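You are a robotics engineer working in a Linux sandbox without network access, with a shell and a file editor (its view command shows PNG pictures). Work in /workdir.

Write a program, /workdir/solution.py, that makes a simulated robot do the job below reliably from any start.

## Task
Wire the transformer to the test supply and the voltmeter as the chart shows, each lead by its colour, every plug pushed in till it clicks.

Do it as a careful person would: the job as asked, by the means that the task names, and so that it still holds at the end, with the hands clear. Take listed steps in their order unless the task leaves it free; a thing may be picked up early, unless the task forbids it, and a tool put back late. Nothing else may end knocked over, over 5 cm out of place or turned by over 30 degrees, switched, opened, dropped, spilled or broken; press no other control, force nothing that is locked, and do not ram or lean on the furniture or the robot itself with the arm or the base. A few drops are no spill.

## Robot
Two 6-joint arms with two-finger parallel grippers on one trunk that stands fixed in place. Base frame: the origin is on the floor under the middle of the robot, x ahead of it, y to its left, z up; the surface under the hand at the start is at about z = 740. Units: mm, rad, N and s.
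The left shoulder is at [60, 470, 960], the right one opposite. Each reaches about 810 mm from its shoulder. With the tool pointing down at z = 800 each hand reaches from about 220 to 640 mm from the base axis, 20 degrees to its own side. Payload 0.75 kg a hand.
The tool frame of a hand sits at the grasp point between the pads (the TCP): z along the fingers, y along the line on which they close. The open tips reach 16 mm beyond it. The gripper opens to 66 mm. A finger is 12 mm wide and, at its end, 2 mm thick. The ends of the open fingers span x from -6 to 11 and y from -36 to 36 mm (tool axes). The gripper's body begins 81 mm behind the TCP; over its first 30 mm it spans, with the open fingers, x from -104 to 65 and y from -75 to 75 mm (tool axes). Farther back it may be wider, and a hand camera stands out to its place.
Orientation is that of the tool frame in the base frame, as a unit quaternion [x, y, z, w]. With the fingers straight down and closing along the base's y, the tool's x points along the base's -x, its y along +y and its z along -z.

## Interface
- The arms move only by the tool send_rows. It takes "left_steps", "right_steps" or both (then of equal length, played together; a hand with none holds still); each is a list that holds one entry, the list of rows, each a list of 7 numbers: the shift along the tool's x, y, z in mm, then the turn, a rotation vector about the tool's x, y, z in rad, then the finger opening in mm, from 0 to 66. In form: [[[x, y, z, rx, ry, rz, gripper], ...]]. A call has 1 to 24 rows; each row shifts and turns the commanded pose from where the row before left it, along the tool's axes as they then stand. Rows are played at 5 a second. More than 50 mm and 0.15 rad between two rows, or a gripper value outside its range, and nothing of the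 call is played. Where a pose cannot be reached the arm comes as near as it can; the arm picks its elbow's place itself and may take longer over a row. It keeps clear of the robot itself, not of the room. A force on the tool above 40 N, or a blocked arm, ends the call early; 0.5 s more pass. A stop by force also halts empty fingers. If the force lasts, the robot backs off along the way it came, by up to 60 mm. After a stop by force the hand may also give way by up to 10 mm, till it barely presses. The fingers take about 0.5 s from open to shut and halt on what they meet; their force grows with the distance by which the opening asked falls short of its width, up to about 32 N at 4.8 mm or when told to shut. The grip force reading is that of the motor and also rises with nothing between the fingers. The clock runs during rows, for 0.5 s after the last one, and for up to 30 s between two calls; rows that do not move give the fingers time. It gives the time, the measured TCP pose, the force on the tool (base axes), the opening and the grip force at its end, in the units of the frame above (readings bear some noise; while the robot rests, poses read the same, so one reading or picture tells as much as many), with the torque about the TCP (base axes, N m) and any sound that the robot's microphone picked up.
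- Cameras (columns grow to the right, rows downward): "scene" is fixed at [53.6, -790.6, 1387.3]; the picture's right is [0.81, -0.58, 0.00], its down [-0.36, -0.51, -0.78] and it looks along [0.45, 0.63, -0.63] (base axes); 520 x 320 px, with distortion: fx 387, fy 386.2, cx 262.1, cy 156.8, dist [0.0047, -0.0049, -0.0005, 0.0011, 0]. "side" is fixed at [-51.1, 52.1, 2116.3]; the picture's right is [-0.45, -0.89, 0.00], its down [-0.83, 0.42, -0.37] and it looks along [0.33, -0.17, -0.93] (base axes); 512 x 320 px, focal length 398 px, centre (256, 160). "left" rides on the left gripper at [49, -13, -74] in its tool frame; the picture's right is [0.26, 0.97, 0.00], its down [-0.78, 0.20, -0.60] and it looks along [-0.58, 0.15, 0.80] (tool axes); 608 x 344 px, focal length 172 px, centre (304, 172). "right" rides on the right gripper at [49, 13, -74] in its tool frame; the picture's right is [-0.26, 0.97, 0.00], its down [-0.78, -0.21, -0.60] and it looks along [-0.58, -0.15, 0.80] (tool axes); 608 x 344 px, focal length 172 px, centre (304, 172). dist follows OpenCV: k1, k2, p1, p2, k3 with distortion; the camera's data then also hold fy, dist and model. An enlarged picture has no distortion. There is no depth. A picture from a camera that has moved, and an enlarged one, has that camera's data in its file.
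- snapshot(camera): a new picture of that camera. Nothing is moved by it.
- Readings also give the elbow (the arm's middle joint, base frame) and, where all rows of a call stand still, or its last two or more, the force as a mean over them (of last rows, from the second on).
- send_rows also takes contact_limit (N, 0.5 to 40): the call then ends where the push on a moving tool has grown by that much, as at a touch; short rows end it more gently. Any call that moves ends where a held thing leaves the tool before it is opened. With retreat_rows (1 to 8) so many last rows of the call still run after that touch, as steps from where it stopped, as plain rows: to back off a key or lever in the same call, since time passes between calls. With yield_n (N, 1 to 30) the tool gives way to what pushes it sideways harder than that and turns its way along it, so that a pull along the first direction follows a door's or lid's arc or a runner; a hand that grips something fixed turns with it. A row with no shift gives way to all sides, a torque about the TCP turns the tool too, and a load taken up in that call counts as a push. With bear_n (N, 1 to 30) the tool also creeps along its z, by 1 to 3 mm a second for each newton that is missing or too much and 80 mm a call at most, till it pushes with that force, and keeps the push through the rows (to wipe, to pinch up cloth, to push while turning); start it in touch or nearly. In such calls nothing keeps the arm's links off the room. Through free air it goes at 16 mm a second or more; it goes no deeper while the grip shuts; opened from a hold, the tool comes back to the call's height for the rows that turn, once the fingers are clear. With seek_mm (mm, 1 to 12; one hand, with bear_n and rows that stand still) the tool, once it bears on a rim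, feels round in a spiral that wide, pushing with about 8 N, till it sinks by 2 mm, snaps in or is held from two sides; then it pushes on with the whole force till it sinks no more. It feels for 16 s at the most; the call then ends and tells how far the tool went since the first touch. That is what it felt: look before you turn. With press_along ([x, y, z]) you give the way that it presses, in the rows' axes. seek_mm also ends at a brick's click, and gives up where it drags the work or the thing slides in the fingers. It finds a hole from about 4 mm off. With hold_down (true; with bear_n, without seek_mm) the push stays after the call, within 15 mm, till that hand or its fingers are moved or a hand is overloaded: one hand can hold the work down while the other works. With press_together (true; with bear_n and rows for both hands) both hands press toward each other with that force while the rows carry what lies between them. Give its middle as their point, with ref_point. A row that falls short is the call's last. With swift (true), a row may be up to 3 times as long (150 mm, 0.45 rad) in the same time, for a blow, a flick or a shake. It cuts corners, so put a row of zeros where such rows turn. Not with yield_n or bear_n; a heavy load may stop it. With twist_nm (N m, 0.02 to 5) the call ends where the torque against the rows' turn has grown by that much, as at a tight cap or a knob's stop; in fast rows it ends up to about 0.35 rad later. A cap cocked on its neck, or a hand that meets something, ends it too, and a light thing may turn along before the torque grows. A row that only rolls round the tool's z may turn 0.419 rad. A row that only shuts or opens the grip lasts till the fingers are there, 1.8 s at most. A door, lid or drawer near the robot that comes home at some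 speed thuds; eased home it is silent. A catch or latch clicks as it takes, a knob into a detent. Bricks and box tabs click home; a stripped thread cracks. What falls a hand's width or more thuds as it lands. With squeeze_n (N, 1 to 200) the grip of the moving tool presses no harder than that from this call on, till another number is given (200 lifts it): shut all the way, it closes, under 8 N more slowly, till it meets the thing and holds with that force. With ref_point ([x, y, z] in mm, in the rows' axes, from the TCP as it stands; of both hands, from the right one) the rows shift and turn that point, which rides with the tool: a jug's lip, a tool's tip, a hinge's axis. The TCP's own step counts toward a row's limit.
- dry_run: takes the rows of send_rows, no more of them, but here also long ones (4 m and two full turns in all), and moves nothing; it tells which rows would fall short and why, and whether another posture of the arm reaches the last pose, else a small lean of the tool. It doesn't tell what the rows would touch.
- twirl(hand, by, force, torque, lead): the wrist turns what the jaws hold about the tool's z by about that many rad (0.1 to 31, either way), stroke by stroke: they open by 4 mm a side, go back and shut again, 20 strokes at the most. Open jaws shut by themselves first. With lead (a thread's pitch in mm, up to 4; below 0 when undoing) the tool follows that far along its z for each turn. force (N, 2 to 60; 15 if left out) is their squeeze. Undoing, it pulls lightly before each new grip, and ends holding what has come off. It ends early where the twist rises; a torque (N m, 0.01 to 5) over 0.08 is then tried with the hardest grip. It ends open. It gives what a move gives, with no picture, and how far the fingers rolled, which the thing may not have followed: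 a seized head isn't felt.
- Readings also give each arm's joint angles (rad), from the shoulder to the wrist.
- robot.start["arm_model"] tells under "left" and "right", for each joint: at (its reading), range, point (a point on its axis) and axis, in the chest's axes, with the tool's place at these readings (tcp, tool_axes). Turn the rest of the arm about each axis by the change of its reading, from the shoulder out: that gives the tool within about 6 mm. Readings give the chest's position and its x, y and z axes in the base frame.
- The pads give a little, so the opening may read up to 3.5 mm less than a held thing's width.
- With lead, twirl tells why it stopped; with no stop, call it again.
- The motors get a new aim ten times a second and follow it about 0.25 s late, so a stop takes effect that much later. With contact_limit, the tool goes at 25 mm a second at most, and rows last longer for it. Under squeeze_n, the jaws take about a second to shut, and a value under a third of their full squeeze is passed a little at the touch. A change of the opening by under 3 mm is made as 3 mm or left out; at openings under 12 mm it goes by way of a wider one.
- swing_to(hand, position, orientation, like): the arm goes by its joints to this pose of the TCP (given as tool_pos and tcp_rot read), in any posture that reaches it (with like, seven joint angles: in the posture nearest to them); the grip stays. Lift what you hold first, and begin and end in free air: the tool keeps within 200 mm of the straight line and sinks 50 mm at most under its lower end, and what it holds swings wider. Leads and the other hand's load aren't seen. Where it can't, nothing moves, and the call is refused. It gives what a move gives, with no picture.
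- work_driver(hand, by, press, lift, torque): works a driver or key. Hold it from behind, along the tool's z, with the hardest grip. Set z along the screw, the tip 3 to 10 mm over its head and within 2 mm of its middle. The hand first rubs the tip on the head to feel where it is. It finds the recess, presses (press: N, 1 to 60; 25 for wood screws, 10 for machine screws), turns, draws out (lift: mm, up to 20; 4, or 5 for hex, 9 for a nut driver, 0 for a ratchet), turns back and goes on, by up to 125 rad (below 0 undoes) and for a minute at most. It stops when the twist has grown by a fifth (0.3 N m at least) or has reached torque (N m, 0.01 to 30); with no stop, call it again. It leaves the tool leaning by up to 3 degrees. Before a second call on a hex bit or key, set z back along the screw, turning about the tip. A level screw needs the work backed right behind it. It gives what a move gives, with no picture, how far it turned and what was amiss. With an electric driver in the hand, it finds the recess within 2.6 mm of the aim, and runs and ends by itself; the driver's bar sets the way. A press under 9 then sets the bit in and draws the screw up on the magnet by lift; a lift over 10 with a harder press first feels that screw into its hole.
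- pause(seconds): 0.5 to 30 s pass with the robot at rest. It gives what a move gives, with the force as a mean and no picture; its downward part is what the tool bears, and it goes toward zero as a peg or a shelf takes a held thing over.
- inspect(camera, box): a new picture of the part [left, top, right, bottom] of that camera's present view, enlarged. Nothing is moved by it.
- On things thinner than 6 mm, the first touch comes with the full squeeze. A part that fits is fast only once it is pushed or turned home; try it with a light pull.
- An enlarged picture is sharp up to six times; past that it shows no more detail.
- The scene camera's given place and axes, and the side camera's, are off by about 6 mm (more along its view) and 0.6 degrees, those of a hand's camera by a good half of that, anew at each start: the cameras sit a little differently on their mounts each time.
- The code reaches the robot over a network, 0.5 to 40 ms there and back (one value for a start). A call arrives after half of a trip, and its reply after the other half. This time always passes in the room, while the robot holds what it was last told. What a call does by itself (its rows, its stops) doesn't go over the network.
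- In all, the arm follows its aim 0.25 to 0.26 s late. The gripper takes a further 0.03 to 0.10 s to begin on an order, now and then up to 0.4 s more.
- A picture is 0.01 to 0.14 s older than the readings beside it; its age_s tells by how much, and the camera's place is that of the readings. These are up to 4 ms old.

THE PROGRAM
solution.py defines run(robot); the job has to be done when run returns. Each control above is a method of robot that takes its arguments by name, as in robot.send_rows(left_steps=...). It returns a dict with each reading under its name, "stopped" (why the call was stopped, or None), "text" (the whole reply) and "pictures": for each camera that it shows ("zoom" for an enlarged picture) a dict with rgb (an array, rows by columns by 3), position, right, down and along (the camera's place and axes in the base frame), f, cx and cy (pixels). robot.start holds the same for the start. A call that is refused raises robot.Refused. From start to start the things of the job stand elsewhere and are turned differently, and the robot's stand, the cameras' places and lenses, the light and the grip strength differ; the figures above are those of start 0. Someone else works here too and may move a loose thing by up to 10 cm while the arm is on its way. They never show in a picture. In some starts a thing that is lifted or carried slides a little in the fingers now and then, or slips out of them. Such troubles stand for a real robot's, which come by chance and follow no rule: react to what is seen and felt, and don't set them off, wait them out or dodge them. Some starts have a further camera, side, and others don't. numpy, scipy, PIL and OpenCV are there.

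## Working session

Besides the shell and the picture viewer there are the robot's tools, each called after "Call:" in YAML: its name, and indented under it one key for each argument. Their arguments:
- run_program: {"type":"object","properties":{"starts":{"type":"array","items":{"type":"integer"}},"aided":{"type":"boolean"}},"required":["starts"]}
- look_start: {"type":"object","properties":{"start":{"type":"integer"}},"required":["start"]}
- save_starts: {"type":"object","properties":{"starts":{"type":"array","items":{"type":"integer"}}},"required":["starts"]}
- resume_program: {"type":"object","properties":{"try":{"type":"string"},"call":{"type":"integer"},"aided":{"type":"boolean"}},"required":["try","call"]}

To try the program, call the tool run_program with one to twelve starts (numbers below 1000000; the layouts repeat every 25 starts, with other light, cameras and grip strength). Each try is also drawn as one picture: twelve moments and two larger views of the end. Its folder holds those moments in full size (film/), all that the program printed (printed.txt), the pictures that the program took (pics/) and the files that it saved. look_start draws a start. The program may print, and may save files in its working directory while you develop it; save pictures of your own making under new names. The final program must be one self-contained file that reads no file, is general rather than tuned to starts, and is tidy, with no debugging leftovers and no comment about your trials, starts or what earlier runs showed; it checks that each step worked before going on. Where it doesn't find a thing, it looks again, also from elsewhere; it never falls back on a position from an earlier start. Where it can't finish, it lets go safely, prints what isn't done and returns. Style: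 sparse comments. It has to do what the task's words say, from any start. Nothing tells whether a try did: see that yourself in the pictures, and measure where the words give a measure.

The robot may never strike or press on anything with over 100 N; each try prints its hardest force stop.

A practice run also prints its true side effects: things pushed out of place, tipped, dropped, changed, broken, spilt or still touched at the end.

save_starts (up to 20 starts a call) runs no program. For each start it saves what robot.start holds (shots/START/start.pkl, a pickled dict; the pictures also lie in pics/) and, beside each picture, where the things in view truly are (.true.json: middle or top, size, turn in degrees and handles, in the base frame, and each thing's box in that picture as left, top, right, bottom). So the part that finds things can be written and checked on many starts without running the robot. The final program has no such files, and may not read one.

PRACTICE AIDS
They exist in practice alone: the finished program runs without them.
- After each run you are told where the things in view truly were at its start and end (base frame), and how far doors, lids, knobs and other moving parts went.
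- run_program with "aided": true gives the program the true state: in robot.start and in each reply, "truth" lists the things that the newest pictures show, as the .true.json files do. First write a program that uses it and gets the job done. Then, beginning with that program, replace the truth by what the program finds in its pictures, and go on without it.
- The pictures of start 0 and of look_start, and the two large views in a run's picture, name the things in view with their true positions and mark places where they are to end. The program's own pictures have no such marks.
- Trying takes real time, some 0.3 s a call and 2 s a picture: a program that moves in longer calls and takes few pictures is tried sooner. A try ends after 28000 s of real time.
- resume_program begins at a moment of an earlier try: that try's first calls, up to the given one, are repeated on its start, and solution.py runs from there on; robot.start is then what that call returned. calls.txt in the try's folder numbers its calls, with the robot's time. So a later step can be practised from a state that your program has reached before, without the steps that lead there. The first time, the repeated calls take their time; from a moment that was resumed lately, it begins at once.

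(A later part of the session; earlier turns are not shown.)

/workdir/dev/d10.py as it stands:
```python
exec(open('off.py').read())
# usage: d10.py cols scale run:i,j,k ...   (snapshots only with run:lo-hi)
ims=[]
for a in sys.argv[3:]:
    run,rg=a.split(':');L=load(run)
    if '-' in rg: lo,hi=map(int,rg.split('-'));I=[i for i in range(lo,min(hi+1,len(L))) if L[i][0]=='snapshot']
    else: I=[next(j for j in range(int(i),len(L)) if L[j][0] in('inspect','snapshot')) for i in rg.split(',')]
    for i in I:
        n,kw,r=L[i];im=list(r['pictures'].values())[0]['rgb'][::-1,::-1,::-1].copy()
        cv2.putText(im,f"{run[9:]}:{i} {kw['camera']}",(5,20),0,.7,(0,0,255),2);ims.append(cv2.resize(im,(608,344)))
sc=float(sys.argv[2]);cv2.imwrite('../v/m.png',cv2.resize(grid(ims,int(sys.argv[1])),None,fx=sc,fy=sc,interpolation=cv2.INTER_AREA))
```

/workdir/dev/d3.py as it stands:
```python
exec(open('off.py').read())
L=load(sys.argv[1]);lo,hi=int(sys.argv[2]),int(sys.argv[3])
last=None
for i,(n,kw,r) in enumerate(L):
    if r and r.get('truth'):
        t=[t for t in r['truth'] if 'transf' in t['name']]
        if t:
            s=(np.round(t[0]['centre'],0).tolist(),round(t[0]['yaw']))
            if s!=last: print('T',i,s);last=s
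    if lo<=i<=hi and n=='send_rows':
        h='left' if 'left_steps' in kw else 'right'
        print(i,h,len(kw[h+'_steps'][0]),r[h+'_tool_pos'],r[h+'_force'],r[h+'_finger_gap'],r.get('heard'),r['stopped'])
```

Call:
resume_program:
  try: "033_start311"
  call: 287

```text
start 311: the program ran to its end; ended at 518 s after 216 calls; force stops 0; side effects: none; picture: runs/037_start311/film.png
truly, at the start (base frame, mm): brown lead middle [304.0, -19.0, 744.0]; brown plug middle [390.0, 63.0, 746.0], turned -64.0 degrees; brown plug middle [408.0, -7.0, 747.0], turned -62.0 degrees; blue lead middle [365.0, 197.0, 743.0]; blue plug middle [477.0, 185.0, 746.0], turned -115.0 degrees; blue plug middle [446.0, 120.0, 746.0], turned -115.0 degrees; green lead middle [329.0, -111.0, 744.0]; green plug middle [437.0, -81.0, 746.0], turned -94.0 degrees; green plug middle [434.0, -152.0, 746.0], turned -92.0 degrees; black lead middle [291.0, -446.0, 743.0]; black plug middle [372.0, -369.0, 746.0], turned -65.0 degrees; black plug middle [402.0, -434.0, 746.0], turned -65.0 degrees; red lead middle [338.0, -219.0, 743.0]; red plug middle [449.0, -202.0, 746.0], turned -100.0 degrees; red plug middle [437.0, -273.0, 746.0], turned -100.0 degrees; rewound transformer middle [587.0, -100.0, 792.0], turned -90.0 degrees
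truly, at the end (base frame, mm): brown lead middle [432.0, 34.0, 760.0]; brown plug middle [507.0, 153.0, 788.0], turned -91.0 degrees; brown plug middle [506.0, -80.0, 788.0], turned -91.0 degrees; blue lead middle [447.0, 28.0, 778.0]; blue plug middle [506.0, 115.0, 788.0], turned -89.0 degrees; blue plug middle [507.0, -44.0, 788.0], turned -91.0 degrees; green lead middle [405.0, 37.0, 764.0]; green plug middle [507.0, 77.0, 788.0], turned -90.0 degrees; green plug middle [507.0, -8.0, 787.0], turned -90.0 degrees; black lead middle [291.0, -446.0, 743.0]; black plug middle [372.0, -369.0, 746.0], turned -65.0 degrees; black plug middle [402.0, -434.0, 746.0], turned -65.0 degrees; red lead middle [338.0, -219.0, 743.0]; red plug middle [449.0, -202.0, 746.0], turned -100.0 degrees; red plug middle [437.0, -273.0, 746.0], turned -100.0 degrees; rewound transformer middle [587.0, -100.0, 792.0], turned -90.0 degrees
```

Call:
resume_program:
  try: "033_start619"
  call: 116

```text
start 619: the program ran to its end; ended at 166 s after 55 calls; force stops 0; side effects: none; picture: runs/038_start619/film.png
truly, at the start (base frame, mm): brown lead middle [292.0, 80.0, 743.0]; brown plug middle [392.0, 131.0, 746.0], turned -82.0 degrees; brown plug middle [402.0, 60.0, 746.0], turned -82.0 degrees; blue lead middle [352.0, 212.0, 743.0]; blue plug middle [452.0, 263.0, 746.0], turned -82.0 degrees; blue plug middle [462.0, 191.0, 746.0], turned -82.0 degrees; green lead middle [353.0, -125.0, 743.0]; green plug middle [431.0, -44.0, 746.0], turned -63.0 degrees; green plug middle [463.0, -108.0, 746.0], turned -63.0 degrees; black lead middle [428.0, -408.0, 743.0]; black plug middle [532.0, -365.0, 746.0], turned -87.0 degrees; black plug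 middle [536.0, -437.0, 746.0], turned -87.0 degrees; red lead middle [262.0, -131.0, 744.0]; red plug middle [355.0, -60.0, 746.0], turned -70.0 degrees; red plug middle [374.0, -148.0, 747.0], turned -80.0 degrees; rewound transformer middle [587.0, -50.0, 792.0], turned -90.0 degrees
truly, at the end (base frame, mm): brown lead middle [292.0, 80.0, 743.0]; brown plug middle [392.0, 131.0, 746.0], turned -82.0 degrees; brown plug middle [402.0, 60.0, 746.0], turned -82.0 degrees; blue lead middle [352.0, 212.0, 743.0]; blue plug middle [452.0, 263.0, 746.0], turned -82.0 degrees; blue plug middle [462.0, 191.0, 746.0], turned -82.0 degrees; green lead middle [356.0, -128.0, 743.0]; green plug middle [431.0, -41.0, 746.0], turned -61.0 degrees; green plug middle [464.0, -108.0, 746.0], turned -62.0 degrees; black lead middle [428.0, -408.0, 743.0]; black plug middle [532.0, -365.0, 746.0], turned -87.0 degrees; black plug middle [536.0, -437.0, 746.0], turned -87.0 degrees; red lead middle [420.0, -212.0, 770.0]; red plug middle [506.0, -275.0, 788.0], turned -91.0 degrees; red plug middle [507.0, -148.0, 788.0], turned -89.0 degrees; rewound transformer middle [587.0, -50.0, 792.0], turned -90.0 degrees
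```

```bash
cd /workdir/dev; for r in $(ls ../runs | tail -n 3); do echo == $r; grep -E '^(red|green|blue|brown|black| reloc|setb|  down|  STOP|  HEARD|Trace|  File|\w+Error)' ../runs/$r/printed.txt | cut -c1-150; done
```

```text
== 036_start920
blue [-93. 211.   8.] 17 c0.4 -> supply N ('left', 30, 0) t 178.9 10
  down 2 [-1.4 -6.8 10.3] [  0.8 -10.1  15.1]
setback: the fingers do not get down to the blue plug
blue [-92. 216.   8.] 15 c0.6 -> supply N ('left', 30, 0) t 194.6 31
 relocate 3.5 left 15 0 True -69.3 [-146.73  201.53    6.69] 20 -> [-75.   340.     6.47] 40
  down 0 [ 0.  -1.3  0.2] [-5.6  8.8  4.7]
blue [-103.  301.    7.] -54 c0.0 -> supply N ('left', 30, -16) t 229.3 69
  down 0 [ 0.5 -0.8 -0.2] [-8.8  6.8 10.1]
blue [-108.  316.    7.] 84 c0.0 -> primary 0 ('left', 30, -8) t 292.1 167
  down 0 [-0.8 -0.8 -0.9] [ 2.5 -4.2  5.3]
== 037_start311
blue [-75. 223.   7.] -24 c1.0 -> supply N ('left', 30, 8) t 294.8 10
  down 2 [ 0.5 -0.6  8.4] [-13.   11.   18.2]
  down 0 [ 4.2 -1.4  5.9] [-12.1  10.7  22.4]
setback: the fingers do not get down to the blue plug
blue [-73. 223.   7.] -22 c1.0 -> supply N ('left', 30, 8) t 312.9 32
 relocate 3.3 left 15 0 True -59.3 [-115.18  241.71    6.38] -22 -> [-100.    320.      6.47] 41
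  down 0 [-0.6 -0.6  0.1] [-10.2   8.4   7.8]
blue [-48. 288.   8.] -37 c0.0 -> supply N ('left', 30, -24) t 348.1 70
  down 0 [ 0.3 -0.   0.4] [-7.6  5.1  7.3]
blue [-71. 260.   8.] 58 c0.3 -> primary 0 ('left', 30, -16) t 403.9 152
 relocate 11.4 left 15 0 True -18 [-73.38 255.89   7.89] 58 -> [-50.   340.     6.47] 161
  down 0 [ 1.6 -1.2  1.5] [-13.1  10.8   6.8]
blue [-80. 311.   7.] 66 c0.0 -> primary 0 ('left', 30, 0) t 443.0 188
  down 0 [-0.3  0.3 -0.6] [-1.9 -0.6  6.5]
== 038_start619
red [-163.   -6.    8.] 35 c1.0 -> voltmeter V ('right', 25, 8) t 113.5 11
  down 0 [0.8 1.9 3.1] [ -7.3 -11.6  11.8]
```

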